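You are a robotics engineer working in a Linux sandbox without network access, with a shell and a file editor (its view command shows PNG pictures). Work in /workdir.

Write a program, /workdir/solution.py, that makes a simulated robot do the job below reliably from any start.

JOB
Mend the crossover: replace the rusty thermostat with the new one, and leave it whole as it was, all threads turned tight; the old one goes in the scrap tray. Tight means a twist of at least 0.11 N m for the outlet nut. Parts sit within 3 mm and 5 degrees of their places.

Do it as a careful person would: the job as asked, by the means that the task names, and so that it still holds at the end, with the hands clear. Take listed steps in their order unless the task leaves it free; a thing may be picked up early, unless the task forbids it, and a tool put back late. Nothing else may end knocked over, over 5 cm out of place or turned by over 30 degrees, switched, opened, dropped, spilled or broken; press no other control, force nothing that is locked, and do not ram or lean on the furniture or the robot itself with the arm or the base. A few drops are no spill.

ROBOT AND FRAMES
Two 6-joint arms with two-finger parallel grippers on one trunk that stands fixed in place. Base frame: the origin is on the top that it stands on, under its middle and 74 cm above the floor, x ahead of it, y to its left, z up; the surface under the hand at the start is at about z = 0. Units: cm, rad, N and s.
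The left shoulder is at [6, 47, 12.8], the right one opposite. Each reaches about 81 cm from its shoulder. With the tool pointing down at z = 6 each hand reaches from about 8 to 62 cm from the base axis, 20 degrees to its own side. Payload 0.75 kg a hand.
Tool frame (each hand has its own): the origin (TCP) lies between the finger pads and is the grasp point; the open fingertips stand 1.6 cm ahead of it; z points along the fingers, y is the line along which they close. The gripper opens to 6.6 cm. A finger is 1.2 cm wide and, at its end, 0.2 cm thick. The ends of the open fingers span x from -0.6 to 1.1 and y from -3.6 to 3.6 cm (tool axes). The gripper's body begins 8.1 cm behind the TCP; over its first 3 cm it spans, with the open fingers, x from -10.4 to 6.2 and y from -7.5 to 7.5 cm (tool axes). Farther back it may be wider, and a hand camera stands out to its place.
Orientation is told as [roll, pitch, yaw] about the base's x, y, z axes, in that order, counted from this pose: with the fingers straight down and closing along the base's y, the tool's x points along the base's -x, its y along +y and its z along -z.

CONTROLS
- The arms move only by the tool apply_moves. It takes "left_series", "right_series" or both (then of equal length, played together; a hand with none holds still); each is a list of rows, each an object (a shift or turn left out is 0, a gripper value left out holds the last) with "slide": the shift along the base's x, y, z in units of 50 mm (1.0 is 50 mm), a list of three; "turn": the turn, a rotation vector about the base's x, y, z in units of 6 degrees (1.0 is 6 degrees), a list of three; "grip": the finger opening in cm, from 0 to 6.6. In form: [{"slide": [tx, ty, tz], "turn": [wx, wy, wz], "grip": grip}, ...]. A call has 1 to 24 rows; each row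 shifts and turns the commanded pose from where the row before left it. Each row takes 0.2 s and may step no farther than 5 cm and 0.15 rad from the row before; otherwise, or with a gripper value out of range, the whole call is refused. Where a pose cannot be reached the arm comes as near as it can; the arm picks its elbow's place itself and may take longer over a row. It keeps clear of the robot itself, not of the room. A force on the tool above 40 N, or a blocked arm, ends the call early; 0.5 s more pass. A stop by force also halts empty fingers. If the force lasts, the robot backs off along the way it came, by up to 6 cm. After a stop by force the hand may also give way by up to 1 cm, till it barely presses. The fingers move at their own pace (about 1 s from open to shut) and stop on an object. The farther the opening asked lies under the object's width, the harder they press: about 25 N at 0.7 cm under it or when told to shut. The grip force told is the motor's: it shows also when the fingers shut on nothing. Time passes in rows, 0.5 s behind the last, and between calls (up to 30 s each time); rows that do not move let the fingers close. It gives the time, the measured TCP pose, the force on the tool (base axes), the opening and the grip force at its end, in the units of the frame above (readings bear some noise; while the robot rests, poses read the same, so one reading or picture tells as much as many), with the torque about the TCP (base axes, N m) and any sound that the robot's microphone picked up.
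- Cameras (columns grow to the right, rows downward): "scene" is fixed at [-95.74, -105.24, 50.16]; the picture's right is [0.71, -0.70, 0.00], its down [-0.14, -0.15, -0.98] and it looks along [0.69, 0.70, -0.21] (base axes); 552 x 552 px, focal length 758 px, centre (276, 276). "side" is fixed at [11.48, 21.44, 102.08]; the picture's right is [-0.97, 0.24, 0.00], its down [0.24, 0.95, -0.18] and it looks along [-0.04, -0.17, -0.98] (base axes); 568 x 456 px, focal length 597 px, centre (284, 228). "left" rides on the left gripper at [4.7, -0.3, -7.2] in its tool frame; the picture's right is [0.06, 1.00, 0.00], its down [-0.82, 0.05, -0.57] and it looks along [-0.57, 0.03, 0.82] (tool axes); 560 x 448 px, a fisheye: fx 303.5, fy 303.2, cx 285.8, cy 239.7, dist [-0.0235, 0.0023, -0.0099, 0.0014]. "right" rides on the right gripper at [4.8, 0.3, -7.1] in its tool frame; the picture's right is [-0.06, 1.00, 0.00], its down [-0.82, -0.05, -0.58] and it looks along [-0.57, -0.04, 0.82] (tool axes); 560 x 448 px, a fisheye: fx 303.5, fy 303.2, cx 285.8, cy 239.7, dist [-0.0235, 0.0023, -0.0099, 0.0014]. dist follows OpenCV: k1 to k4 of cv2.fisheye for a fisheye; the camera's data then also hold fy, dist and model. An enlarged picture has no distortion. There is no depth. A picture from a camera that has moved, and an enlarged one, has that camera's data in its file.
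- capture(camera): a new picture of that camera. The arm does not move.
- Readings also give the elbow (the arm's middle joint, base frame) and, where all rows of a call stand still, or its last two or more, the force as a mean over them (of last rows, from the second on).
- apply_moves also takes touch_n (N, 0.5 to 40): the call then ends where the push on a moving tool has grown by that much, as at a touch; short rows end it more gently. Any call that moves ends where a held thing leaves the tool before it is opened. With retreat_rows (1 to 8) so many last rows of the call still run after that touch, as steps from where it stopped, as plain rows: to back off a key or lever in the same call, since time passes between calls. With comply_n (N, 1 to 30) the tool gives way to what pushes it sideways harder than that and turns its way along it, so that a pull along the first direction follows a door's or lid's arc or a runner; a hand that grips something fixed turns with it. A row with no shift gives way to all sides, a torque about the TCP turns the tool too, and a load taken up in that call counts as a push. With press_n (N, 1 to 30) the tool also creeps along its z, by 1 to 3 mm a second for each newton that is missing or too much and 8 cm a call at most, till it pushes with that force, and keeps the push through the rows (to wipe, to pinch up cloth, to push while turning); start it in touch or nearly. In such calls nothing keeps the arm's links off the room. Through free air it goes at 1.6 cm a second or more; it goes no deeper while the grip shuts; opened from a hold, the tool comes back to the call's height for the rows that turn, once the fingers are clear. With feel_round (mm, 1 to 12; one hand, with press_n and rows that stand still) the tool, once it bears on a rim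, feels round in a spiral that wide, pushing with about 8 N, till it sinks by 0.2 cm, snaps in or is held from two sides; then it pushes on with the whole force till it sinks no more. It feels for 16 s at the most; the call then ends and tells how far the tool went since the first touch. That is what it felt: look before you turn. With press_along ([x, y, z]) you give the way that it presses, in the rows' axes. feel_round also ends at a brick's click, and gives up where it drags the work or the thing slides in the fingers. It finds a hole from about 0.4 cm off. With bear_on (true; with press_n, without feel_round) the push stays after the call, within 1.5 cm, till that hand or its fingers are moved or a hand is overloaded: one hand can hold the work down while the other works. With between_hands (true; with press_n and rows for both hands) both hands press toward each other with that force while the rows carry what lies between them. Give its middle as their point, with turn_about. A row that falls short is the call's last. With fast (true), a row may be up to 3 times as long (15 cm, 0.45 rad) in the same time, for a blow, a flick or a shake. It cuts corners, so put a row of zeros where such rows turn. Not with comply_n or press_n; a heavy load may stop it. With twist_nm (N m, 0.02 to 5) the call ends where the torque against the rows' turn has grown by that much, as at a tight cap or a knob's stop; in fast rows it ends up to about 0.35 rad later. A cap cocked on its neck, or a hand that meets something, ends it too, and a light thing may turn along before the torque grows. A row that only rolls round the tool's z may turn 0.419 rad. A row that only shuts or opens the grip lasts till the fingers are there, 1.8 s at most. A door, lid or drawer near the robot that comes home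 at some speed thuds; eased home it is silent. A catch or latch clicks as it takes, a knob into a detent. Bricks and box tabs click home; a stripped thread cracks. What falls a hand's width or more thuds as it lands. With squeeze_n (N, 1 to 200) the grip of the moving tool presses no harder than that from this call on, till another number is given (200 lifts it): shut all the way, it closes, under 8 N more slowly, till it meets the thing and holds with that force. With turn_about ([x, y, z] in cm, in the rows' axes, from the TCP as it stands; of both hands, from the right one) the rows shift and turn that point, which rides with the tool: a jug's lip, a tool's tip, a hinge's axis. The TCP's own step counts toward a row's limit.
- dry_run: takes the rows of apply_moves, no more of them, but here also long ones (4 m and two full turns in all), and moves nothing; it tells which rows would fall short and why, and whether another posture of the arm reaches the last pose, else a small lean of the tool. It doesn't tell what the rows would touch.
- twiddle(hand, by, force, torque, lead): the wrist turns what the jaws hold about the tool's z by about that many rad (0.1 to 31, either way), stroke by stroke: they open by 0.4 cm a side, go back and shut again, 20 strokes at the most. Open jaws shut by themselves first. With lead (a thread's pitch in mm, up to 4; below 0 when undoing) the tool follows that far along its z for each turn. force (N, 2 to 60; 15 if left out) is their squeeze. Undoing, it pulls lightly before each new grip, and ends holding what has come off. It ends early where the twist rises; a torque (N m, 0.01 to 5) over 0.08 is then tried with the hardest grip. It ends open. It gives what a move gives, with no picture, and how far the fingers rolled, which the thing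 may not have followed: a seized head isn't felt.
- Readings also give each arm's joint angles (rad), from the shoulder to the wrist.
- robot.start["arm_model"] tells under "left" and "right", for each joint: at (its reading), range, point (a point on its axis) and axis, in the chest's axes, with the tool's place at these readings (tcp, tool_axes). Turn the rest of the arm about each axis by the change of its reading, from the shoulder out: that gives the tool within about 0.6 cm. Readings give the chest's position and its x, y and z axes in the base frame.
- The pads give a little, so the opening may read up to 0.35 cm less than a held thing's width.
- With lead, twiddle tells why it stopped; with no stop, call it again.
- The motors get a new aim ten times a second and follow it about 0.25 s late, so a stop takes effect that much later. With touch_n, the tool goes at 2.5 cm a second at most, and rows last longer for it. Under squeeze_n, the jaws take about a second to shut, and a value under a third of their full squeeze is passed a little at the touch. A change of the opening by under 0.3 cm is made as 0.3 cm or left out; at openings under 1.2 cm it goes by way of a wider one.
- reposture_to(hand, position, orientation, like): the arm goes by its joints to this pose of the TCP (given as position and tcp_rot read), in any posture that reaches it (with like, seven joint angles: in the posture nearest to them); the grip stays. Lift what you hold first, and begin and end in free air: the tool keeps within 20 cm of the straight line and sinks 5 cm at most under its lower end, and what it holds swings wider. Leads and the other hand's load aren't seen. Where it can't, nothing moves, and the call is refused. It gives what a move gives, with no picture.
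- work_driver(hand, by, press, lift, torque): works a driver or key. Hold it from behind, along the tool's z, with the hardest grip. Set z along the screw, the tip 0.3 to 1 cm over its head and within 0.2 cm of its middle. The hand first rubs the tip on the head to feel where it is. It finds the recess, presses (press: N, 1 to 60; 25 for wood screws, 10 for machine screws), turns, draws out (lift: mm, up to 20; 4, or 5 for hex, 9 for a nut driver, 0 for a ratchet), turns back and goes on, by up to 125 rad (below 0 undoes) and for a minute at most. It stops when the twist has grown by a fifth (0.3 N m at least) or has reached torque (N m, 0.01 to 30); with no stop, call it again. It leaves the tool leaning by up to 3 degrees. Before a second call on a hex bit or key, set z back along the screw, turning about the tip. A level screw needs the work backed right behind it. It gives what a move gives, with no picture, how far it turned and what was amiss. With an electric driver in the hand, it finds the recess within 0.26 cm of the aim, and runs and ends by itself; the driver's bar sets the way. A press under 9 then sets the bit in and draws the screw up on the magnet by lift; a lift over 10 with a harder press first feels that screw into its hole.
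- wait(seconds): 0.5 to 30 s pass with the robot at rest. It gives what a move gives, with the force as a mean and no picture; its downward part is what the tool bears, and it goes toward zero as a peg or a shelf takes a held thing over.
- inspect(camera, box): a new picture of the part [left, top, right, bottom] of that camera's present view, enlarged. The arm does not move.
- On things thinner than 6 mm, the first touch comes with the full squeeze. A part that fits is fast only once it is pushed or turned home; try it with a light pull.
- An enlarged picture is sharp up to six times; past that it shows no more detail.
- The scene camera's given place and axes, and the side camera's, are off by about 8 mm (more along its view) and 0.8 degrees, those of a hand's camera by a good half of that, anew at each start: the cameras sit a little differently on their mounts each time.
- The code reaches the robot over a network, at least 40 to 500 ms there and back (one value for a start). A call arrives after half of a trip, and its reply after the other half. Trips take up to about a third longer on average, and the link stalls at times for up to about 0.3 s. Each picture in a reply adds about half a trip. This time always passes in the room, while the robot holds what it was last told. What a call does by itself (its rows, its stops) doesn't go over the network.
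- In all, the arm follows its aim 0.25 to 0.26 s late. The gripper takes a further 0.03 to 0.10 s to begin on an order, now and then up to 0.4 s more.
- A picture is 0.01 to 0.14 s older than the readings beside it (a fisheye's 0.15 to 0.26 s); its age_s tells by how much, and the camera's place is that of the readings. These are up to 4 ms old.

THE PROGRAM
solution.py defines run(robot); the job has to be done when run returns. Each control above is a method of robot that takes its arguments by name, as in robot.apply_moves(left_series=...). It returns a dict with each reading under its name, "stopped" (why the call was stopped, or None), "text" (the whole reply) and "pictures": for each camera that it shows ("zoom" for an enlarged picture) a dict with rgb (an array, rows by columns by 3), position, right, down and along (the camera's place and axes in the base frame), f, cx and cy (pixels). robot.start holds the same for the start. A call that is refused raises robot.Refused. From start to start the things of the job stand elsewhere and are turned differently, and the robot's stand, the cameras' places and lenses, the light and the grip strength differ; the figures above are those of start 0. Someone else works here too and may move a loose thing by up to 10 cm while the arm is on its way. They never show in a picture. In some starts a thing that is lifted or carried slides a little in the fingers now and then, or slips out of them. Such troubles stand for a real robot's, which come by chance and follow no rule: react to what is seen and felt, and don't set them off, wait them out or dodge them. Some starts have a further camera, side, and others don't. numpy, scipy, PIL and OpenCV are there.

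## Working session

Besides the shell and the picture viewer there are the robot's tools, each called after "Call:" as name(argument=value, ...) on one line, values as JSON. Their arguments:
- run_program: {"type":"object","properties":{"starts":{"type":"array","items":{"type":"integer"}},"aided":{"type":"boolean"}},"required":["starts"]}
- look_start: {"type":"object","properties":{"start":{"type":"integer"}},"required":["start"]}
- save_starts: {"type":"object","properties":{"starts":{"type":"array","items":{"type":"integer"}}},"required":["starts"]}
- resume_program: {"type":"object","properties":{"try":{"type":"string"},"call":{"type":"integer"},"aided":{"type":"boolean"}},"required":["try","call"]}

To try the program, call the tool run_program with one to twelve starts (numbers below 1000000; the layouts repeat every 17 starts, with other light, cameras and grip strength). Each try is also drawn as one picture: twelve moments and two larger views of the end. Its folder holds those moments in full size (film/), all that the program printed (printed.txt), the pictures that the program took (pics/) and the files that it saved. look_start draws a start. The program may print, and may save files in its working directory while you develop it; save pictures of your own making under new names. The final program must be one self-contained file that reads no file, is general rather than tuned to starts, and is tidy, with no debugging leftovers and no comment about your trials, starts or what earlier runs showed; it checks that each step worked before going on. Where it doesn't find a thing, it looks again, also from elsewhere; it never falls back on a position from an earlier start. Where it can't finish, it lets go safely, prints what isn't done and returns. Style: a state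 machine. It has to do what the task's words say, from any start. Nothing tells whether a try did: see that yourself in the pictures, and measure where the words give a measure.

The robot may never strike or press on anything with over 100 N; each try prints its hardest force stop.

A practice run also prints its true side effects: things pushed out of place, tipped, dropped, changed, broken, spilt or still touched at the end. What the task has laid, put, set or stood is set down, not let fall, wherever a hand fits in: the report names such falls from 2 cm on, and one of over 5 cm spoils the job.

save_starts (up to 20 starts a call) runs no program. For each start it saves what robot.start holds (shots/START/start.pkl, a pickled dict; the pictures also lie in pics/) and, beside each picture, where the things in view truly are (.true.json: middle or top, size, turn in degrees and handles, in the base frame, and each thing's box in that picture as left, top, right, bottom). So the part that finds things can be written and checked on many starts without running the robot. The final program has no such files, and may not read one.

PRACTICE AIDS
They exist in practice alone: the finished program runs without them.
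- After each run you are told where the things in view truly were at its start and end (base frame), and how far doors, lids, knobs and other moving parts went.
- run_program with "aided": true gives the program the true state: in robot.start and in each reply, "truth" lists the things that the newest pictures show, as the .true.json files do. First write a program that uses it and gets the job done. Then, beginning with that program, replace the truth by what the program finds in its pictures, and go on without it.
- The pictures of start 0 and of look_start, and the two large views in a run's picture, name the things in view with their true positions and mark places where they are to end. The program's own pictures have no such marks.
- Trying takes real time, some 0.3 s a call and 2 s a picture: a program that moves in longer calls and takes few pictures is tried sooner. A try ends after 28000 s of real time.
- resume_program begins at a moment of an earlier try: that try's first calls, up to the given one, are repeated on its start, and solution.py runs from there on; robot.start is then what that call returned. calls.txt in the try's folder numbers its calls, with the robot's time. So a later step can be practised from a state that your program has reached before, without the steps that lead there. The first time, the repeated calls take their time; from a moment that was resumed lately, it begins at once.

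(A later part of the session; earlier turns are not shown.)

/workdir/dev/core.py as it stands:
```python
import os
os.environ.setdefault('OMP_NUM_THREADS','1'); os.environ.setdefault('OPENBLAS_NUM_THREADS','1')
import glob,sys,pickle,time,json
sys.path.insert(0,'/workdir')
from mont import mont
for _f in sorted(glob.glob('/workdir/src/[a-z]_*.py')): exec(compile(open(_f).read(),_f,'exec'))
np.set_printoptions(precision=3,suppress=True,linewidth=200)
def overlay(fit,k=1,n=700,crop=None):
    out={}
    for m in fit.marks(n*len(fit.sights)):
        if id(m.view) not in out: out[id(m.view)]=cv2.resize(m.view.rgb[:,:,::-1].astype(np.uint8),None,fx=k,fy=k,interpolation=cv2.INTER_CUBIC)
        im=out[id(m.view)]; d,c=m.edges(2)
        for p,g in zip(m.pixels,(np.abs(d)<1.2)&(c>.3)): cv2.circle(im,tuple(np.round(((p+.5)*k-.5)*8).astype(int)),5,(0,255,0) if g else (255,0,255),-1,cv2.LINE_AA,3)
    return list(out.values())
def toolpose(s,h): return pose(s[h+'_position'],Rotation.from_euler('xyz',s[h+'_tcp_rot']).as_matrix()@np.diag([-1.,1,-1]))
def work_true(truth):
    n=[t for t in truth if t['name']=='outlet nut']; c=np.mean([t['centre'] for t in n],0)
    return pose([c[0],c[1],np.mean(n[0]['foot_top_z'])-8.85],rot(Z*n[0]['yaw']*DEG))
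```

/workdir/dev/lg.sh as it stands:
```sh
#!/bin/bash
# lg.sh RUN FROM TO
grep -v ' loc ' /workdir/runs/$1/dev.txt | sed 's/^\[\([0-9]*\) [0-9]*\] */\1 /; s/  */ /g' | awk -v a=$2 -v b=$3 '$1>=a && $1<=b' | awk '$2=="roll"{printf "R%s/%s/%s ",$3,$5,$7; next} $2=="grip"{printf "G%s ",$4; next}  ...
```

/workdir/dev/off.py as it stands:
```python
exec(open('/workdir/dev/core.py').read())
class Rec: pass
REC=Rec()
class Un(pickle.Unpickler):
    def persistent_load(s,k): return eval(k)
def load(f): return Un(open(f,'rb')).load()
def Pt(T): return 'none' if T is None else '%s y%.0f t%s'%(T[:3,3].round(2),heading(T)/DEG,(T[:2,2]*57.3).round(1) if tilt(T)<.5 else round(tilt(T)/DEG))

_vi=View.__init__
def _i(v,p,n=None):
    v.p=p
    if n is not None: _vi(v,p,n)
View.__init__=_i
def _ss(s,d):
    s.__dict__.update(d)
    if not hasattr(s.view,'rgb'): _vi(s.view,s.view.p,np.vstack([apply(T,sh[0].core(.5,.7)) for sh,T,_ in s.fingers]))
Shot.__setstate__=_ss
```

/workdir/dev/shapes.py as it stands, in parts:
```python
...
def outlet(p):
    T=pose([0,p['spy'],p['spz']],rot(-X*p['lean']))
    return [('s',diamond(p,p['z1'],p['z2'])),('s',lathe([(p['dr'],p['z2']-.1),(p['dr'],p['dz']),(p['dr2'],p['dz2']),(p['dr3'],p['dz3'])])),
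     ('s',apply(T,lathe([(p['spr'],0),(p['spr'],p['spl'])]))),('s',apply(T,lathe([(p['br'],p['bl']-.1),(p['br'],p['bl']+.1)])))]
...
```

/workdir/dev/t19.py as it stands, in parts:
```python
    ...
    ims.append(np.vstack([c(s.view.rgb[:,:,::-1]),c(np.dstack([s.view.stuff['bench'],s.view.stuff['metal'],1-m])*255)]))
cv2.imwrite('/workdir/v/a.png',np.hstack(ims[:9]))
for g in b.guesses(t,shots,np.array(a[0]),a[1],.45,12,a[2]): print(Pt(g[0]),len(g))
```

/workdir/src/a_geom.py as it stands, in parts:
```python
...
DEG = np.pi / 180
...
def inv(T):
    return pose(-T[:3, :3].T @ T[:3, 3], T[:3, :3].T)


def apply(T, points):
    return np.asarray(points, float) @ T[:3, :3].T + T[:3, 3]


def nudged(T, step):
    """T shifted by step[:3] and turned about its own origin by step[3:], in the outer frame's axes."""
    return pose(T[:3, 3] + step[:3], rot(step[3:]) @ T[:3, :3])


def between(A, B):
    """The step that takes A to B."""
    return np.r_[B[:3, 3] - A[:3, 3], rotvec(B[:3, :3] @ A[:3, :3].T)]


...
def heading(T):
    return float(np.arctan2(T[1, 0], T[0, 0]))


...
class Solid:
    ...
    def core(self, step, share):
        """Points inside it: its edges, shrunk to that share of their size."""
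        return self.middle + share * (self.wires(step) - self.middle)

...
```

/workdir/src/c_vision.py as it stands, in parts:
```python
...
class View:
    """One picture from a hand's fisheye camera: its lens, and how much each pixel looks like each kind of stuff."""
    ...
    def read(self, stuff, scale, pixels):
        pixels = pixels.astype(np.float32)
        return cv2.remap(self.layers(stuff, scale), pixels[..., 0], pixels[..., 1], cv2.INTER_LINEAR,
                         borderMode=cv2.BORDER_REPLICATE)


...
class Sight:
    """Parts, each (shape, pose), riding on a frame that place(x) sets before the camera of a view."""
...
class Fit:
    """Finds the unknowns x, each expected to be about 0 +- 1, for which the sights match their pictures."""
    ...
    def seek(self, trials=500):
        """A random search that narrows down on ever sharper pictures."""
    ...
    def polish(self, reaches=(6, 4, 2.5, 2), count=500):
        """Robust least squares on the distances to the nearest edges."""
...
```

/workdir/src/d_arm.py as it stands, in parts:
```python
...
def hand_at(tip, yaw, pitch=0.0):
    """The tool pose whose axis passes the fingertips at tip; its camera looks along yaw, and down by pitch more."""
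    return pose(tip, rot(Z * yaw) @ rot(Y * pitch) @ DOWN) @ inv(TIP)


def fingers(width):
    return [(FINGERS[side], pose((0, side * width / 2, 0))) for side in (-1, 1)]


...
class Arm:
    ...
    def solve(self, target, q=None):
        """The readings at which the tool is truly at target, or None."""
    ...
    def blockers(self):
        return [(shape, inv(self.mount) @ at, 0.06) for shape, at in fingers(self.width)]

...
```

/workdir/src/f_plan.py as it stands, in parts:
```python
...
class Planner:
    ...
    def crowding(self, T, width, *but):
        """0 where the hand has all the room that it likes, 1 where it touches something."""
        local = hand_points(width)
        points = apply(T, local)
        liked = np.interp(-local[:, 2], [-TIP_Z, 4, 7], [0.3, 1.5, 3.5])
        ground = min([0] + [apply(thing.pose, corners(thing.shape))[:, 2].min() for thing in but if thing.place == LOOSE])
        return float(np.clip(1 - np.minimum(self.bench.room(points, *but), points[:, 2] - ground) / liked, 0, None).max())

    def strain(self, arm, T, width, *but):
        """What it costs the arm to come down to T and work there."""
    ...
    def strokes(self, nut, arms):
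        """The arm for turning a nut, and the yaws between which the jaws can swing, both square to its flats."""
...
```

Call:
run_program(starts=[121,122,124,125,127,135,136], aided=true)

```text
start 121: the program ran to its end; ended at 1678 s after 1045 calls; force stops 0; side effects: none; picture: runs/029_start121/film.png
truly, at the start (base frame, cm): new thermostat middle [18.8, -18.9, 2.4], turned 95.0 degrees; water outlet middle [20.2, -0.5, 11.3], turned -88.0 degrees; outlet nut middle [19.4, 5.0, 8.8], turned -88.0 degrees; outlet nut middle [19.9, -6.2, 8.8], turned -88.0 degrees; scrap top [15.1, 28.3, 0.4], turned -88.0 degrees; thermostat leaflet middle [47.6, -6.6, 13.2], turned -75.0 degrees; thermostat holder middle [16.2, -27.7, 1.6], turned -88.0 degrees; scrap tray middle [15.1, 28.3, 1.7], turned -88.0 degrees
truly, at the end (base frame, cm): new thermostat middle [18.8, -18.9, 2.4], turned 95.0 degrees; outlet seal middle [7.2, 9.8, 0.5], turned -25.0 degrees; water outlet middle [6.7, -12.2, 4.3], turned -118.0 degrees; outlet nut middle [32.0, -8.3, 0.5], turned -63.0 degrees; outlet nut middle [33.4, -15.1, 0.5], turned -85.0 degrees; rusty thermostat middle [33.5, 19.7, 2.4], turned -98.0 degrees; scrap top [15.1, 28.3, 0.4], turned -88.0 degrees; thermostat holder middle [16.2, -27.7, 1.6], turned -88.0 degrees; scrap tray middle [15.1, 28.3, 1.7], turned -88.0 degrees; thermostat leaflet middle [47.6, -6.6, 13.2], turned -75.0 degrees
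unscrew: the jaws do not get the nut's flats
unscrew: the jaws do not get the nut's flats
unscrew: the jaws do not get the nut's flats
unscrew: the jaws do not get the nut's flats
unscrew: the jaws do not get the nut's flats
unscrew: the jaws do not get the nut's flats
take: the jaws did not close on the seal ring
Not done: the rusty thermostat is still on the bench; the new thermostat is still on the bench; the seal ring is still on the bench; the water outlet is still on the bench; the outlet nut is still on the bench; the outlet nut is still on the bench.

start 122: the program ran to its end; ended at 1773 s after 923 calls; force stops 0; side effects: none; picture: runs/029_start122/film.png
truly, at the start (base frame, cm): new thermostat middle [21.1, -22.0, 2.0], turned 154.0 degrees; water outlet middle [17.1, -3.9, 10.9], turned -94.0 degrees; outlet nut middle [16.9, 1.7, 8.4], turned -94.0 degrees; outlet nut middle [16.1, -9.5, 8.4], turned -94.0 degrees; scrap top [15.1, 25.3, 0.0], turned -94.0 degrees; thermostat leaflet middle [45.3, -5.4, 12.8], turned -101.0 degrees; thermostat holder middle [10.1, -30.5, 1.2], turned -94.0 degrees; scrap tray middle [15.1, 25.3, 1.3], turned -94.0 degrees
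truly, at the end (base frame, cm): new thermostat middle [16.5, -3.9, 6.2], turned -94.0 degrees; water outlet middle [17.1, -3.9, 10.9], turned -94.0 degrees; outlet nut middle [16.9, 1.7, 8.4], turned -104.0 degrees; outlet nut middle [16.1, -9.5, 8.4], turned 136.0 degrees; rusty thermostat middle [15.2, 25.1, 2.4], turned -93.0 degrees; scrap top [15.1, 25.3, 0.0], turned -94.0 degrees; scrap tray middle [15.1, 25.3, 1.3], turned -94.0 degrees; thermostat holder middle [10.1, -30.5, 1.2], turned -94.0 degrees; thermostat leaflet middle [45.3, -5.4, 12.8], turned -101.0 degrees
take: the seal ring is not where it was
fit: the nut has not caught its thread
check: no hand has room to turn the nut
check: no hand has room to turn the nut
check: no hand has room to turn the nut
check: no hand has room to turn the nut
check: no hand has room to turn the nut
check: no hand has room to turn the nut
check: no hand has room to turn the nut
check: no hand has room to turn the nut
check: no hand has room to turn the nut
check: no hand has room to turn the nut
Not done: the mended crossover could not be checked.

start 124: the program ran to its end; ended at 1289 s after 812 calls; force stops 2, the hardest at 40 N; side effects: none; picture: runs/029_start124/film.png
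truly, at the start (base frame, cm): new thermostat middle [13.9, -21.6, 2.2], turned -154.0 degrees; water outlet middle [20.7, -4.7, 11.2], turned -97.0 degrees; outlet nut middle [20.8, 0.9, 8.7], turned -97.0 degrees; outlet nut middle [19.4, -10.2, 8.7], turned -97.0 degrees; scrap top [20.2, 24.6, 0.2], turned -97.0 degrees; thermostat leaflet middle [40.3, -17.1, 13.1], turned -107.0 degrees; scrap tray middle [20.2, 24.6, 1.5], turned -97.0 degrees; thermostat holder middle [12.3, -30.9, 1.4], turned -97.0 degrees
truly, at the end (base frame, cm): new thermostat middle [20.1, -4.6, 6.4], turned -97.0 degrees; water outlet middle [20.6, -4.7, 11.2], turned -97.0 degrees; outlet nut middle [20.8, 0.9, 8.7], turned -8.0 degrees; outlet nut middle [19.4, -10.2, 8.7], turned -168.0 degrees; rusty thermostat middle [20.2, 24.6, 2.6], turned -96.0 degrees; scrap top [20.2, 24.5, 0.2], turned -97.0 degrees; scrap tray middle [20.2, 24.5, 1.5], turned -97.0 degrees; thermostat holder middle [12.3, -30.9, 1.4], turned -97.0 degrees; thermostat leaflet middle [40.3, -17.1, 13.1], turned -107.0 degrees
fit: stopped in row 7 (left hand): the force on the tool passed its limit at 40 N (the readings are from after the stop); the commanded pose is now the measured one
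fit: stopped in row 8 (left hand): the force on the tool passed its limit at 40 N (the readings are from after the stop); the commanded pose is now the measured one
Done: the new thermostat is in, both nuts are tight, the old one is in the scrap tray.

start 125: the program ran to its end; ended at 1591 s after 860 calls; force stops 0; side effects: none; picture: runs/029_start125/film.png
truly, at the start (base frame, cm): new thermostat middle [20.0, 23.8, 2.4], turned -155.0 degrees; water outlet middle [12.7, 4.5, 11.3], turned 85.0 degrees; outlet nut middle [12.8, -1.2, 8.8], turned 85.0 degrees; outlet nut middle [13.7, 10.0, 8.8], turned 85.0 degrees; scrap top [14.3, -24.8, 0.4], turned 85.0 degrees; thermostat holder middle [20.0, 30.9, 1.6], turned 85.0 degrees; scrap tray middle [14.3, -24.8, 1.7], turned 85.0 degrees
truly, at the end (base frame, cm): new thermostat middle [13.3, 4.4, 6.6], turned -96.0 degrees; water outlet middle [12.7, 4.4, 11.3], turned 85.0 degrees; outlet nut middle [12.8, -1.2, 8.8], turned 17.0 degrees; outlet nut middle [13.7, 10.0, 8.8], turned 17.0 degrees; rusty thermostat middle [14.3, -24.7, 2.8], turned 86.0 degrees; scrap top [14.3, -24.8, 0.4], turned 85.0 degrees; thermostat holder middle [20.0, 30.9, 1.6], turned 85.0 degrees; scrap tray middle [14.3, -24.8, 1.7], turned 85.0 degrees
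check: no hand has room to turn the nut
check: no hand has room to turn the nut
check: no hand has room to turn the nut
check: no hand has room to turn the nut
check: no hand has room to turn the nut
check: no hand has room to turn the nut
check: no hand has room to turn the nut
check: no hand has room to turn the nut
check: no hand has room to turn the nut
check: no hand has room to turn the nut
Not done: the mended crossover could not be checked.

start 127: the simulator could not run this start; take another

start 135: the program ran to its end; ended at 1514 s after 905 calls; force stops 0; side effects: none; picture: runs/029_start135/film.png
truly, at the start (base frame, cm): new thermostat middle [18.0, 27.7, 1.8], turned -87.0 degrees; water outlet middle [12.5, -0.6, 10.9], turned 99.0 degrees; outlet nut middle [14.0, -6.0, 8.4], turned 99.0 degrees; outlet nut middle [12.2, 5.0, 8.4], turned 99.0 degrees; scrap top [21.1, -28.6, 0.0], turned 99.0 degrees; thermostat holder middle [22.4, 20.6, 1.2], turned 136.0 degrees; scrap tray middle [21.1, -28.6, 1.3], turned 99.0 degrees
truly, at the end (base frame, cm): new thermostat middle [13.1, -0.5, 6.2], turned 100.0 degrees; water outlet middle [12.5, -0.7, 10.9], turned 99.0 degrees; outlet nut middle [14.0, -6.0, 8.4], turned -154.0 degrees; outlet nut middle [12.2, 5.0, 8.4], turned 145.0 degrees; rusty thermostat middle [21.2, -28.6, 2.4], turned 100.0 degrees; scrap top [21.1, -28.6, 0.0], turned 99.0 degrees; scrap tray middle [21.1, -28.6, 1.3], turned 99.0 degrees; thermostat holder middle [22.4, 20.6, 1.2], turned 136.0 degrees
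search: the new thermostat was not found
check: no hand has room to turn the nut
check: no hand has room to turn the nut
check: no hand has room to turn the nut
check: no hand has room to turn the nut
check: no hand has room to turn the nut
check: no hand has room to turn the nut
check: no hand has room to turn the nut
check: no hand has room to turn the nut
check: no hand has room to turn the nut
check: no hand has room to turn the nut
Not done: the mended crossover could not be checked.

start 136: the program ran to its end; ended at 1487 s after 801 calls; force stops 0; side effects: none; picture: runs/029_start136/film.png
truly, at the start (base frame, cm): new thermostat middle [5.1, -14.9, 1.6], turned 15.0 degrees; water outlet middle [20.5, -2.5, 10.6], turned -92.0 degrees; outlet nut middle [20.1, 3.1, 8.1], turned -92.0 degrees; outlet nut middle [19.7, -8.1, 8.1], turned -92.0 degrees; scrap top [17.5, 26.6, -0.4], turned -92.0 degrees; thermostat leaflet middle [47.2, -6.9, 12.5], turned -102.0 degrees; thermostat holder middle [14.4, -29.3, 0.8], turned -92.0 degrees; scrap tray middle [17.5, 26.6, 0.9], turned -92.0 degrees
truly, at the end (base frame, cm): new thermostat middle [19.9, -2.6, 5.8], turned 86.0 degrees; water outlet middle [20.5, -2.6, 10.6], turned -92.0 degrees; outlet nut middle [20.1, 3.1, 8.1], turned 79.0 degrees; outlet nut middle [19.7, -8.1, 8.1], turned 74.0 degrees; rusty thermostat middle [17.6, 26.4, 2.0], turned -91.0 degrees; scrap top [17.5, 26.6, -0.4], turned -92.0 degrees; thermostat holder middle [14.4, -29.3, 0.8], turned -92.0 degrees; scrap tray middle [17.5, 26.6, 0.9], turned -92.0 degrees; thermostat leaflet middle [47.2, -6.9, 12.5], turned -102.0 degrees
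take: the outlet nut is not where it was
take: the left arm fell short
take: a pose is out of the left arm's reach
take: the outlet nut is not where it was
Done: the new thermostat is in, both nuts are tight, the old one is in the scrap tray.
```

```bash
cd /workdir; grep '# \|TROUBLE' runs/029_start121/dev.txt | cut -c1-110 | awk '{printf "%s %s %s %s %s; ",$1,$3,$4,$5,$6}'; echo; dev/lg.sh 029_start121 0 45 170
```

```text
[4 # survey 1 cpu; [26 # unscrew outlet nut; [134 !TROUBLE Trouble("the jaws do; [134 # unscrew outlet nut; [175 !TROUBLE Trouble("the jaws do; [175 # unscrew outlet nut; [211 !TROUBLE Trouble("the jaws do; [211 # unscrew outlet nut; [249 !TROUBLE Trouble("the jaws do; [249 # unscrew outlet nut; [306 !TROUBLE Trouble("the jaws do; [306 # unscrew outlet nut; [364 !TROUBLE Trouble("the jaws do; [364 # unscrew outlet nut; [596 # park outlet nut; [608 # unscrew outlet nut; [698 # park outlet nut; [709 # take water outlet; [723 # park water outlet; [733 # take seal ring; [747 !TROUBLE Trouble('the jaws did; [748 # search seal ring; [758 # take seal ring; [777 # park seal ring; [787 # take rusty thermostat; [802 # park rusty thermostat; [812 # take rusty thermostat; [825 # park rusty thermostat; [834 # take rusty thermostat; [852 # park rusty thermostat; [861 # take rusty thermostat; [878 # park rusty thermostat; [887 # take rusty thermostat; [905 # park rusty thermostat; [914 # take rusty thermostat; [930 # park rusty thermostat; [939 # take rusty thermostat; [954 # park rusty thermostat; [963 # take rusty thermostat; [979 # park rusty thermostat; [988 # take rusty thermostat; [1006 # park rusty thermostat; [1015 # take rusty thermostat; [1031 # park rusty thermostat; [1045 # END cpu 75; 
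4 # survey 1 cpu 0
26 find leafl True [ 7.14 27.74 0.74] y13 t[-0.2 -1.4] 2s | T (7.0 27.7 -0.0) y13 t0
26 find scrap True [-29.33 -3.7 -0.36] y0 t[-1.5 2.7] 1s | T (-29.0 -3.5 -0.0) y0 t0
26 find holde True [27.05 -4.55 -0.12] y90 t[-0.1 0.1] 1s | T (27.0 -4.4 -0.0) y0 t0
26 find new t True [18.35 -1.5 -0.06] y1 t[-0.2 0.3] 6s | T (18.3 -1.5 -0.0) y-177 t0
26 # unscrew outlet nut 1 cpu 15
29 see outle seated [-5.62 0.03 8.26] y29 t[ 0.1 -0.9] m0.90 l1.25 | T (-5.6 -0.1 8.3) y0 t0
32 see outle seated [-5.64 0.01 8.26] y30 t[ 0.5 -0.1] m0.88 l1.24 | T (-5.6 -0.1 8.3) y0 t0
34 sink 0.97 [0. 0. 0.]
35 sink 1.12 [-0.06 -0.02 -0.06]
36 sink 1.06 [-0. 0. -0.]
a3 G1.2 R120/1.20/1.00 44 !anchor moved [-0.03 -0.19 0. ]
```

```bash
cd /workdir; sed -n '15,45p' runs/029_start121/dev.txt | cut -c1-170; dev/lg.sh 029_start121 787 830 170; sed -n '33,37p' runs/029_start121/calls.txt | cut -c1-200
```

```text
[29 68]       loc l 1 tip [-5.57  0.07 13.25] d [0.04 0.05 0.13] [-0.2 -0.2  0.1]
[29 68]    see outle seated [-5.62  0.03  8.26] y29 t[ 0.1 -0.9] m0.90 l1.25  | T (-5.6 -0.1 8.3) y0 t0
[32 71]       loc l 1 tip [-5.51  0.05 10.13] d [ 0.1  -0.    0.06] [-0.1 -0.1 -0.1]
[32 71]    see outle seated [-5.64  0.01  8.26] y30 t[ 0.5 -0.1] m0.88 l1.24  | T (-5.6 -0.1 8.3) y0 t0
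[34 76]       sink 0.97 [0. 0. 0.]
[35 78]       sink 1.12 [-0.06 -0.02 -0.06]
[36 81]       sink 1.06 [-0.  0. -0.]
[39 86]       align 3 [0.09 0.02 0.91]
[40 86]      grip l 1.2 32.9 tip [-5.6  -0.39  9.46]
[41 88]       roll 120 w 1.20 lag 1.00 tq -0.10 [-6.16  0.53  9.47]
[44 93] !anchor moved [-0.03 -0.19  0.  ]
[46 97]       sink 0.58 [0. 0. 0.]
[47 99]       sink 0.73 [0. 0. 0.]
[48 101]       sink 0.73 [ 0. -0.  0.]
[53 112]       align 5 [-0.23  0.14  0.58]
[54 113]      grip l 1.5 33.2 tip [-5.65 -0.38  9.39]
[58 116]       loc l 1 tip [-5.55  0.   10.16] d [-0.01  0.04 -0.05] [-0.2 -0.   0.1]
[58 116]    see outle threaded [-5.63  0.05  8.27] y136 t[-0.1 -0.5] m0.95 l1.23  | T (-5.6 -0.1 8.3) y106 t0
[60 121]       sink 0.76 [-0.  0. -0.]
[61 123]       sink 0.91 [ 0.01 -0.02  0.  ]
[62 125]       sink 0.91 [0.04 0.01 0.  ]
[64 129]       align 2 [0.03 0.03 0.76]
[65 130]      grip l 1.23 32.1 tip [-5.83 -0.38  9.48]
[66 131]       roll 120 w 1.23 lag 0.96 tq -0.12 [-6.06  0.36  9.47]
[71 140]       sink 0.51 [ 0.01 -0.04  0.  ]
[72 142]       sink 0.66 [-0.03  0.08 -0.05]
[73 144]       sink 0.62 [0.02 0.01 0.06]
[78 152]       align 5 [-0.03 -0.04  0.52]
[79 153]      grip l 1.5 32.8 tip [-5.68 -0.54  9.31]
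[83 157]       loc l 1 tip [-5.56  0.21 10.29] d [ 0.01  0.07 -0.  ] [ 0.2 -0.1 -0.2]
[83 157]    see outle threaded [-5.62  0.    8.35] y-106 t[-0.6 -0.9] m0.92 l1.28  | T (-5.6 -0.1 8.4) y-136 t0
787 see seal loose [-10.94 -12.07 -0.05] y-177 t[-0.1 0.1] m0.94 l1.36 
787 # take rusty thermostat 1 cpu 52
791 see rusty seated [-0.09 0.02 4.2 ] y-2 t[ 0.6 -0.8] m0.68 l1.11 | T (-0.1 -0.0 4.2) y0 t0
793 see rusty seated [-0.08 -0.07 4.2 ] y-2 t[0.3 0.5] m0.64 l0.99 | T (-0.1 -0.0 4.2) y0 t0
795 sink 0.84 [ 0.05 -0.01 0. ]
796 sink 0.99 [-0.03 -0.01 -0.03]
797 sink 0.96 [0.04 0.01 0. ]
a1 G1.2 802 see rusty held [0.13 0.08 7.99] y-4 t[-0. 0.5] m0.74 l0.92 H[0.48 0.34 4.26] | T (0.1 0.0 8.0) y-4 t0
802 # park rusty thermostat 1 cpu 54
804 see rusty held [-20.11 15.11 4.46] y-4 t[ 0.2 -0. ] m0.76 l0.92 H[0.47 0.33 4.28] | T (-20.0 15.2 4.3) y-4 t1
807 sink 0.45 [0.07 0.02 0. ]
812 see rusty loose [-19.88 15.15 0.15] y-3 t[0.2 0.4] m0.85 l1.03 | T (-19.7 15.1 -0.0) y-3 t0
812 # take rusty thermostat 2 cpu 55
814 see rusty loose [-19.7 15.31 0.14] y-5 t[ 0.2 -0.4] m0.87 l1.02 | T (-19.7 15.1 -0.0) y-3 t0
816 see rusty loose [-19.74 15.34 0.1 ] y-5 t[ 0.2 -0.8] m0.81 l0.95 | T (-19.7 15.1 -0.0) y-3 t0
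818 sink 0.89 [0.12 0.09 0. ]
819 sink 1.05 [-0.03 0. -0.08]
820 sink 0.97 [ 0.09 -0.09 0. ]
a1 G1.2 825 see rusty held [-19.53 15.76 2.53] y-8 t[0.3 0.3] m0.77 l0.95 H[0.43 0.29 4.21] | T (-19.5 15.6 2.3) y-7 t0
825 # park rusty thermostat 2 cpu 57
827 see rusty held [-19.9 14.99 4.19] y-8 t[0.1 0.2] m0.75 l0.93 H[0.4 0.29 4.26] | T (-19.9 14.9 4.0) y-7 t0
830 sink 0.45 [0.03 0.03 0. ]
33 73.7 s apply_moves
34 75.9 s apply_moves
35 78.3 s apply_moves
36 80.7 s apply_moves
37 82.3 s apply_moves
```

View /workdir/runs/029_start121/film.png

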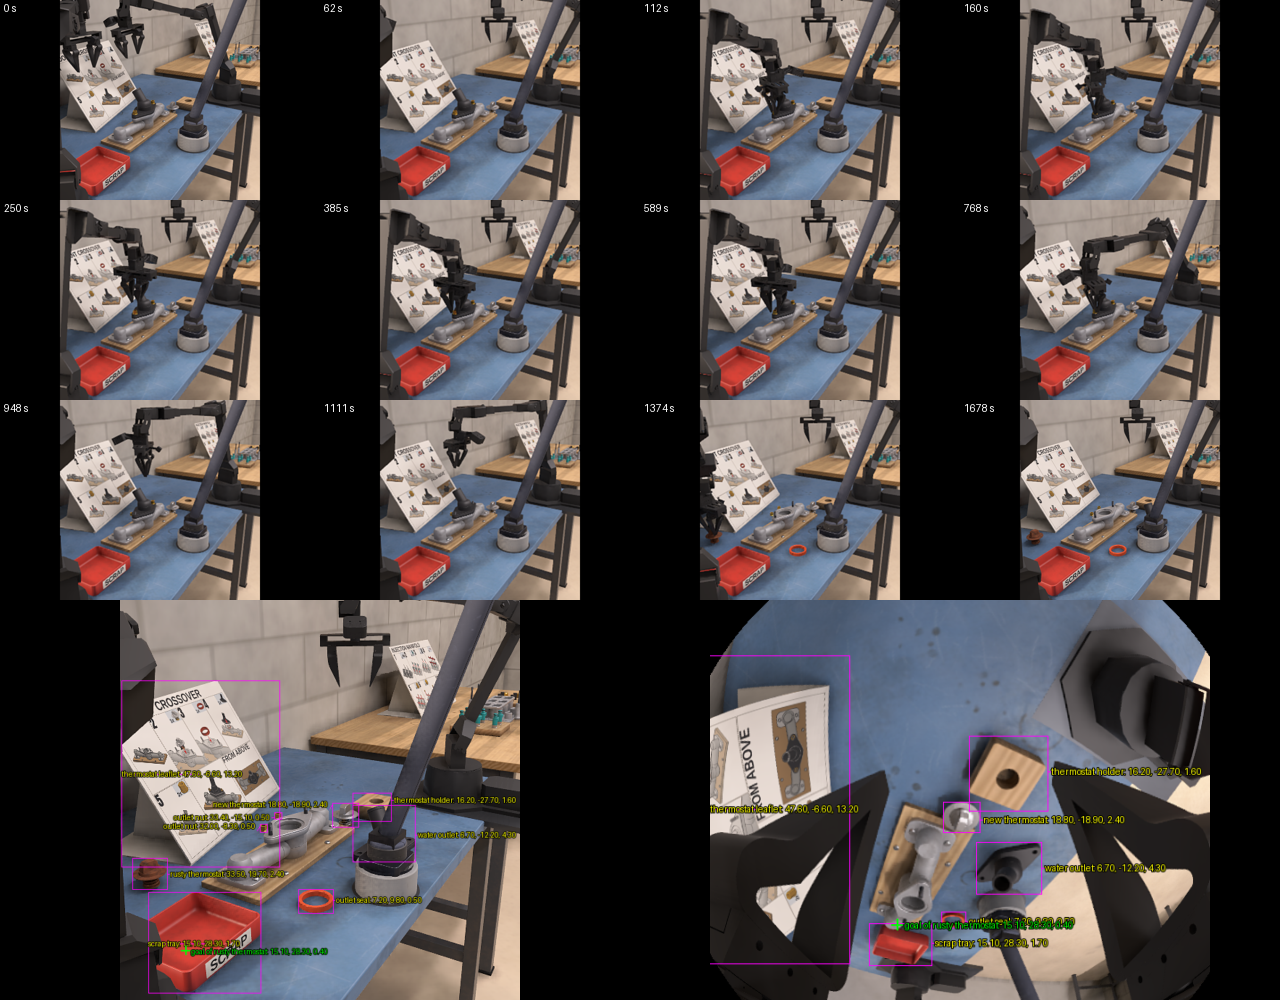

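```bash
cd /workdir; cat > dev/t22.py <<'EOF'
exec(open('/workdir/dev/off.py').read())
for s in (122,125,135):
    job,W=load(sorted(glob.glob('/workdir/runs/029_start%d/s/*_job.pkl'%s))[-1]); b=job.bench
    print(s,Pt(b.outlet.pose),[Pt(n.pose) for n in b.nuts])
    for nut in b.nuts:
        try: print(job.plan.strokes(nut,job.arms)[1:])
        except Trouble:
            for arm in job.arms:
                print(arm.name,[(round(f/DEG),None if arm.solve(T) is None else round(arm.solve(T)[5],1),round(min(99,job.plan.strain(arm,T,nut.gap,nut)),1),round(job.plan.crowding(T,nut.gap,nut),2)) for f in heading(nut.pose)+np.arange(6)*60*DEG for T in [hand_at(nut.seat[:3,3]+.5*Z,f)]])
            print([round(job.plan.crowding(hand_at(nut.seat[:3,3]+.5*Z,f*DEG),nut.gap,nut),2) for f in range(0,360,20)])
EOF
python3 dev/t22.py 2>&1 | sed 's/np.float64//g'; for s in 122 124 135 136; do echo $s; grep '!' runs/029_start$s/dev.txt | grep -v 'no hand has' | cut -c1-190; done
```

```text
122 [-0.11  0.05  6.94] y0 t[-0.  -0.5] ['[5.62 0.01 8.28] y-99 t[-0.3 -0.4]', '[-5.61 -0.01  8.28] y20 t[0.2 0.3]']
[(2.457219071216689), 1.0471975511965976]
left [(20, (0.1), 1.4, 0.34), (80, (1.1), 99, 1.03), (140, (2.2), 99, 0.95), (200, None, 99, 0.65), (260, (-2.0), 99, 0.94), (320, (-0.9), 99, 0.98)]
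right [(20, (2.6), 1.4, 0.34), (80, (1.5), 99, 1.03), (140, (0.5), 99, 0.95), (200, (-0.6), 5.0, 0.65), (260, (-1.6), 99, 0.94), (320, (-2.7), 99, 0.98)]
[0.56, 0.34, 0.28, 0.61, 1.03, 0.73, 1.01, 0.95, 0.66, 0.65, 0.65, 0.69, 0.47, 0.93, 0.63, 1.01, 0.98, 0.75]
125 [-0.07 -0.05  6.97] y-0 t[-0.2 -0.9] ['[5.61 0.01 8.29] y-38 t[0.1 0.1]', '[-5.61  0.03  8.27] y82 t[-0.2 -0.8]']
[(2.4722105946441677), 1.0471975511965976]
left [(82, (-2.0), 99, 0.97), (142, (-0.9), 99, 0.96), (202, (0.1), 5.6, 0.69), (262, (1.1), 99, 0.97), (322, (2.2), 99, 1.05), (382, None, 99, 0.36)]
right [(82, (-1.4), 99, 0.97), (142, (-2.5), 99, 0.96), (202, (2.7), (6.2), 0.69), (262, (1.7), 99, 0.97), (322, (0.7), 99, 1.05), (382, (-0.4), 1.6, 0.36)]
[0.55, 0.37, 0.31, 0.66, 1.0, 0.76, 1.03, 0.97, 0.68, 0.69, 0.66, 0.69, 0.51, 0.96, 0.66, 1.05, 1.04, 0.79]
135 [-0.09 -0.03  7.  ] y0 t[0. 0.] ['[ 5.62 -0.02  8.27] y76 t[-0.6  0.8]', '[-5.57 -0.03  8.25] y137 t[0.3 0.1]']
[(2.3733546656227786), 1.0471975511965976]
left [(137, (-0.7), 99, 0.94), (197, (0.3), (6.4), 0.71), (257, (1.4), 99, 0.9), (317, (2.4), 99, 0.93), (377, (-2.8), (2.5), 0.35), (437, (-1.8), 99, 1.01)]
right [(137, (-2.8), 99, 0.94), (197, (2.5), 6.1, 0.71), (257, (1.4), 99, 0.9), (317, (0.4), 99, 0.93), (377, (-0.7), 1.4, 0.35), (437, (-1.7), 99, 1.01)]
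[0.55, 0.34, 0.28, 0.62, 1.04, 0.71, 1.01, 0.95, 0.66, 0.66, 0.66, 0.69, 0.47, 0.94, 0.61, 1.01, 0.98, 0.75]
122
[327 710] !  UNSEEN seal  loose [-14.4  -11.81  -0.02] y-60 t[-0.8  0.2] m0.00 l0.08  
[327 710] !TROUBLE Trouble('the seal ring is not where it was') ['take', 'close_in', 'confirm']
[460 1000] !TROUBLE Trouble('the nut has not caught its thread') ['fit', 'start_thread']
124
[609 993] !STOP apply_moves stopped in row 7 (left hand): the force on the tool passed its limit at 40 N (the readings are from after the stop); the commanded pose is now the measured one
[609 993] !TROUBLE Trouble('stopped in row 7 (left hand): the force on the tool passed its limit at 40 N (the readings are from after the stop); the commanded pose is now the measured one') 
[617 1002] !STOP apply_moves stopped in row 8 (left hand): the force on the tool passed its limit at 40 N (the readings are from after the stop); the commanded pose is now the measured one
[617 1002] !TROUBLE Trouble('stopped in row 8 (left hand): the force on the tool passed its limit at 40 N (the readings are from after the stop); the commanded pose is now the measured one')
135
[33 85] !TROUBLE Trouble('the new thermostat was not found') ['search']
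136
[565 1047] !  UNSEEN outle loose [-11.04  13.25  -0.49] y62 t[0.2 0.2] m0.00 l0.10  | T (-17.6 17.2 -0.0) y27 t0
[565 1047] !TROUBLE Trouble('the outlet nut is not where it was') ['take', 'close_in', 'confirm']
[581 1097] !TROUBLE Trouble('the left arm fell short') ['take', 'close_in', 'travel', 'follow', 'send']
[585 1102] !TROUBLE Trouble("a pose is out of the left arm's reach") ['take', 'close_in', 'move']
[589 1110] !  UNSEEN outle loose [-17.93  16.97   0.89] y-77 t107 m0.43 l0.51  | T (-17.6 17.2 -0.0) y27 t0
[589 1110] !TROUBLE Trouble('the outlet nut is not where it was') ['take', 'close_in', 'confirm']
```

```bash
cd /workdir; cat > dev/t22.py <<'EOF'
exec(open('/workdir/dev/off.py').read())
for f in sorted(glob.glob('/workdir/runs/02[89]_start*')):
    g=sorted(glob.glob(f+'/s/*_job.pkl'))
    if len(g)<2: continue
    job,W=load(g[1]); print(f[-3:],[between(a.told_mount,a.mount)*[1,1,1,57,57,57] for a in job.arms])
job,W=load(sorted(glob.glob('/workdir/runs/029_start121/s/*_job.pkl'))[1]); arm=job.arms[0]
from PIL import Image
ims=[]
for f in sorted(glob.glob('/workdir/runs/029_start121/pics/*left.png'))[:4]:
    p=json.load(open(f[:-3]+'json')); p['rgb']=np.array(Image.open(f).convert('RGB'))
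    v=View(p,np.vstack([apply(T, shape[0].core(0.5, 0.7)) for shape, T, _ in arm.blockers()]))
    scale = np.repeat([0.4, 0.005], 3)
    sight = Sight(v, fingers(6.6), lambda x: inv(nudged(arm.told_mount, scale * x)))
    fits=[Fit([sight], 6, seed).seek().polish() for seed in range(3)]
    print(f[-14:],[(round(f.match,2),f.x*scale*[1,1,1,57,57,57]) for f in fits]); ims+=overlay(fits[0])
cv2.imwrite('/workdir/v/a.png',np.hstack(ims[:2]))
EOF
python3 dev/t22.py 2>&1 | sed 's/np.float64//g; s/array//g'; head -8 runs/029_start121/calls.txt
```

```text
102 [([ 0.819, -0.298, -0.546,  0.139, -0.247, -0.247]), ([ 0.896,  0.265, -0.801,  0.188, -0.275, -0.081])]
103 [([ 0.355, -0.199, -0.929,  0.372, -0.075,  0.121]), ([-0.658, -0.418,  1.139,  0.684,  0.01 , -0.027])]
106 [([ 0.389,  0.027, -0.521, -0.121,  0.268, -0.592]), ([-0.232,  0.461,  0.345,  0.224, -0.332,  0.197])]
109 [([ 0.003,  0.152,  0.21 , -0.659,  0.313, -0.042]), ([-0.28 ,  0.188,  0.406, -0.015,  0.05 ,  0.335])]
111 [([-0.058, -0.53 , -0.028, -0.144,  0.191,  0.084]), ([-0.426, -0.959,  0.915,  0.186, -0.009,  0.476])]
116 [([-0.246,  0.12 ,  0.139, -0.226, -0.278, -0.455]), ([-0.317, -0.57 ,  0.97 , -0.078, -0.329,  0.259])]
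118 [([ 0.227, -0.5  , -0.198, -0.041,  0.076, -0.123]), ([ 0.41 , -0.042,  0.088,  0.095, -0.077,  0.6  ])]
121 [([ 0.443,  0.44 , -0.502,  0.111,  0.044,  0.515]), ([ 0.358, -0.178, -0.5  ,  0.115,  0.024, -0.07 ])]
122 [([ 0.278, -0.137, -0.365, -0.51 , -0.328,  0.253]), ([ 0.031, -0.339, -0.867,  0.17 , -0.137, -0.099])]
124 [([-0.168, -0.491, -0.121, -0.141,  0.001, -0.065]), ([ 0.192, -0.375, -0.803,  0.314,  0.05 , -0.007])]
125 [([-0.033,  0.271, -0.295, -0.151,  0.023,  0.056]), ([ 0.61 , -0.609,  0.118,  0.128, -0.208, -0.081])]
135 [([ 0.385, -0.432, -0.095, -0.354,  0.35 , -0.345]), ([-0.531, -0.119,  0.694,  0.12 ,  0.249, -0.056])]
136 [([-0.185,  0.379,  0.366, -0.02 ,  0.072,  0.114]), ([ 0.077, -0.114, -0.168,  0.414, -0.209,  0.206])]
s/000_left.png [(0.98, ([ 0.765,  0.037, -1.536,  0.08 ,  0.284, -0.588])), (0.98, ([ 0.765,  0.037, -1.536,  0.081,  0.285, -0.588])), (0.98, ([ 0.765,  0.037, -1.536,  0.081,  0.285, -0.588]))]
s/010_left.png [(0.79, ([ 0.443,  0.44 , -0.502,  0.112,  0.044,  0.515])), (0.79, ([ 0.443,  0.44 , -0.502,  0.111,  0.044,  0.515])), (0.79, ([ 0.444,  0.44 , -0.501,  0.112,  0.041,  0.512]))]
s/012_left.png [(0.74, ([ 0.445,  0.443, -0.505,  0.127,  0.033,  0.528])), (0.75, ([ 0.445,  0.443, -0.505,  0.122,  0.034,  0.526])), (0.74, ([ 0.445,  0.443, -0.505,  0.125,  0.035,  0.527]))]
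s/016_left.png [(1.0, ([ 0.767,  0.   , -1.537, -0.033,  0.257, -0.706])), (1.0, ([ 0.767,  0.   , -1.537, -0.032,  0.256, -0.705])), (0.77, ([ 0.438,  0.427, -0.511,  0.02 ,  0.147,  0.546]))]
1 1.2 s wait
2 1.9 s reposture_to
3 3.0 s wait
4 3.8 s reposture_to
5 8.0 s apply_moves
6 12.2 s apply_moves
7 16.7 s apply_moves
8 17.1 s capture
```

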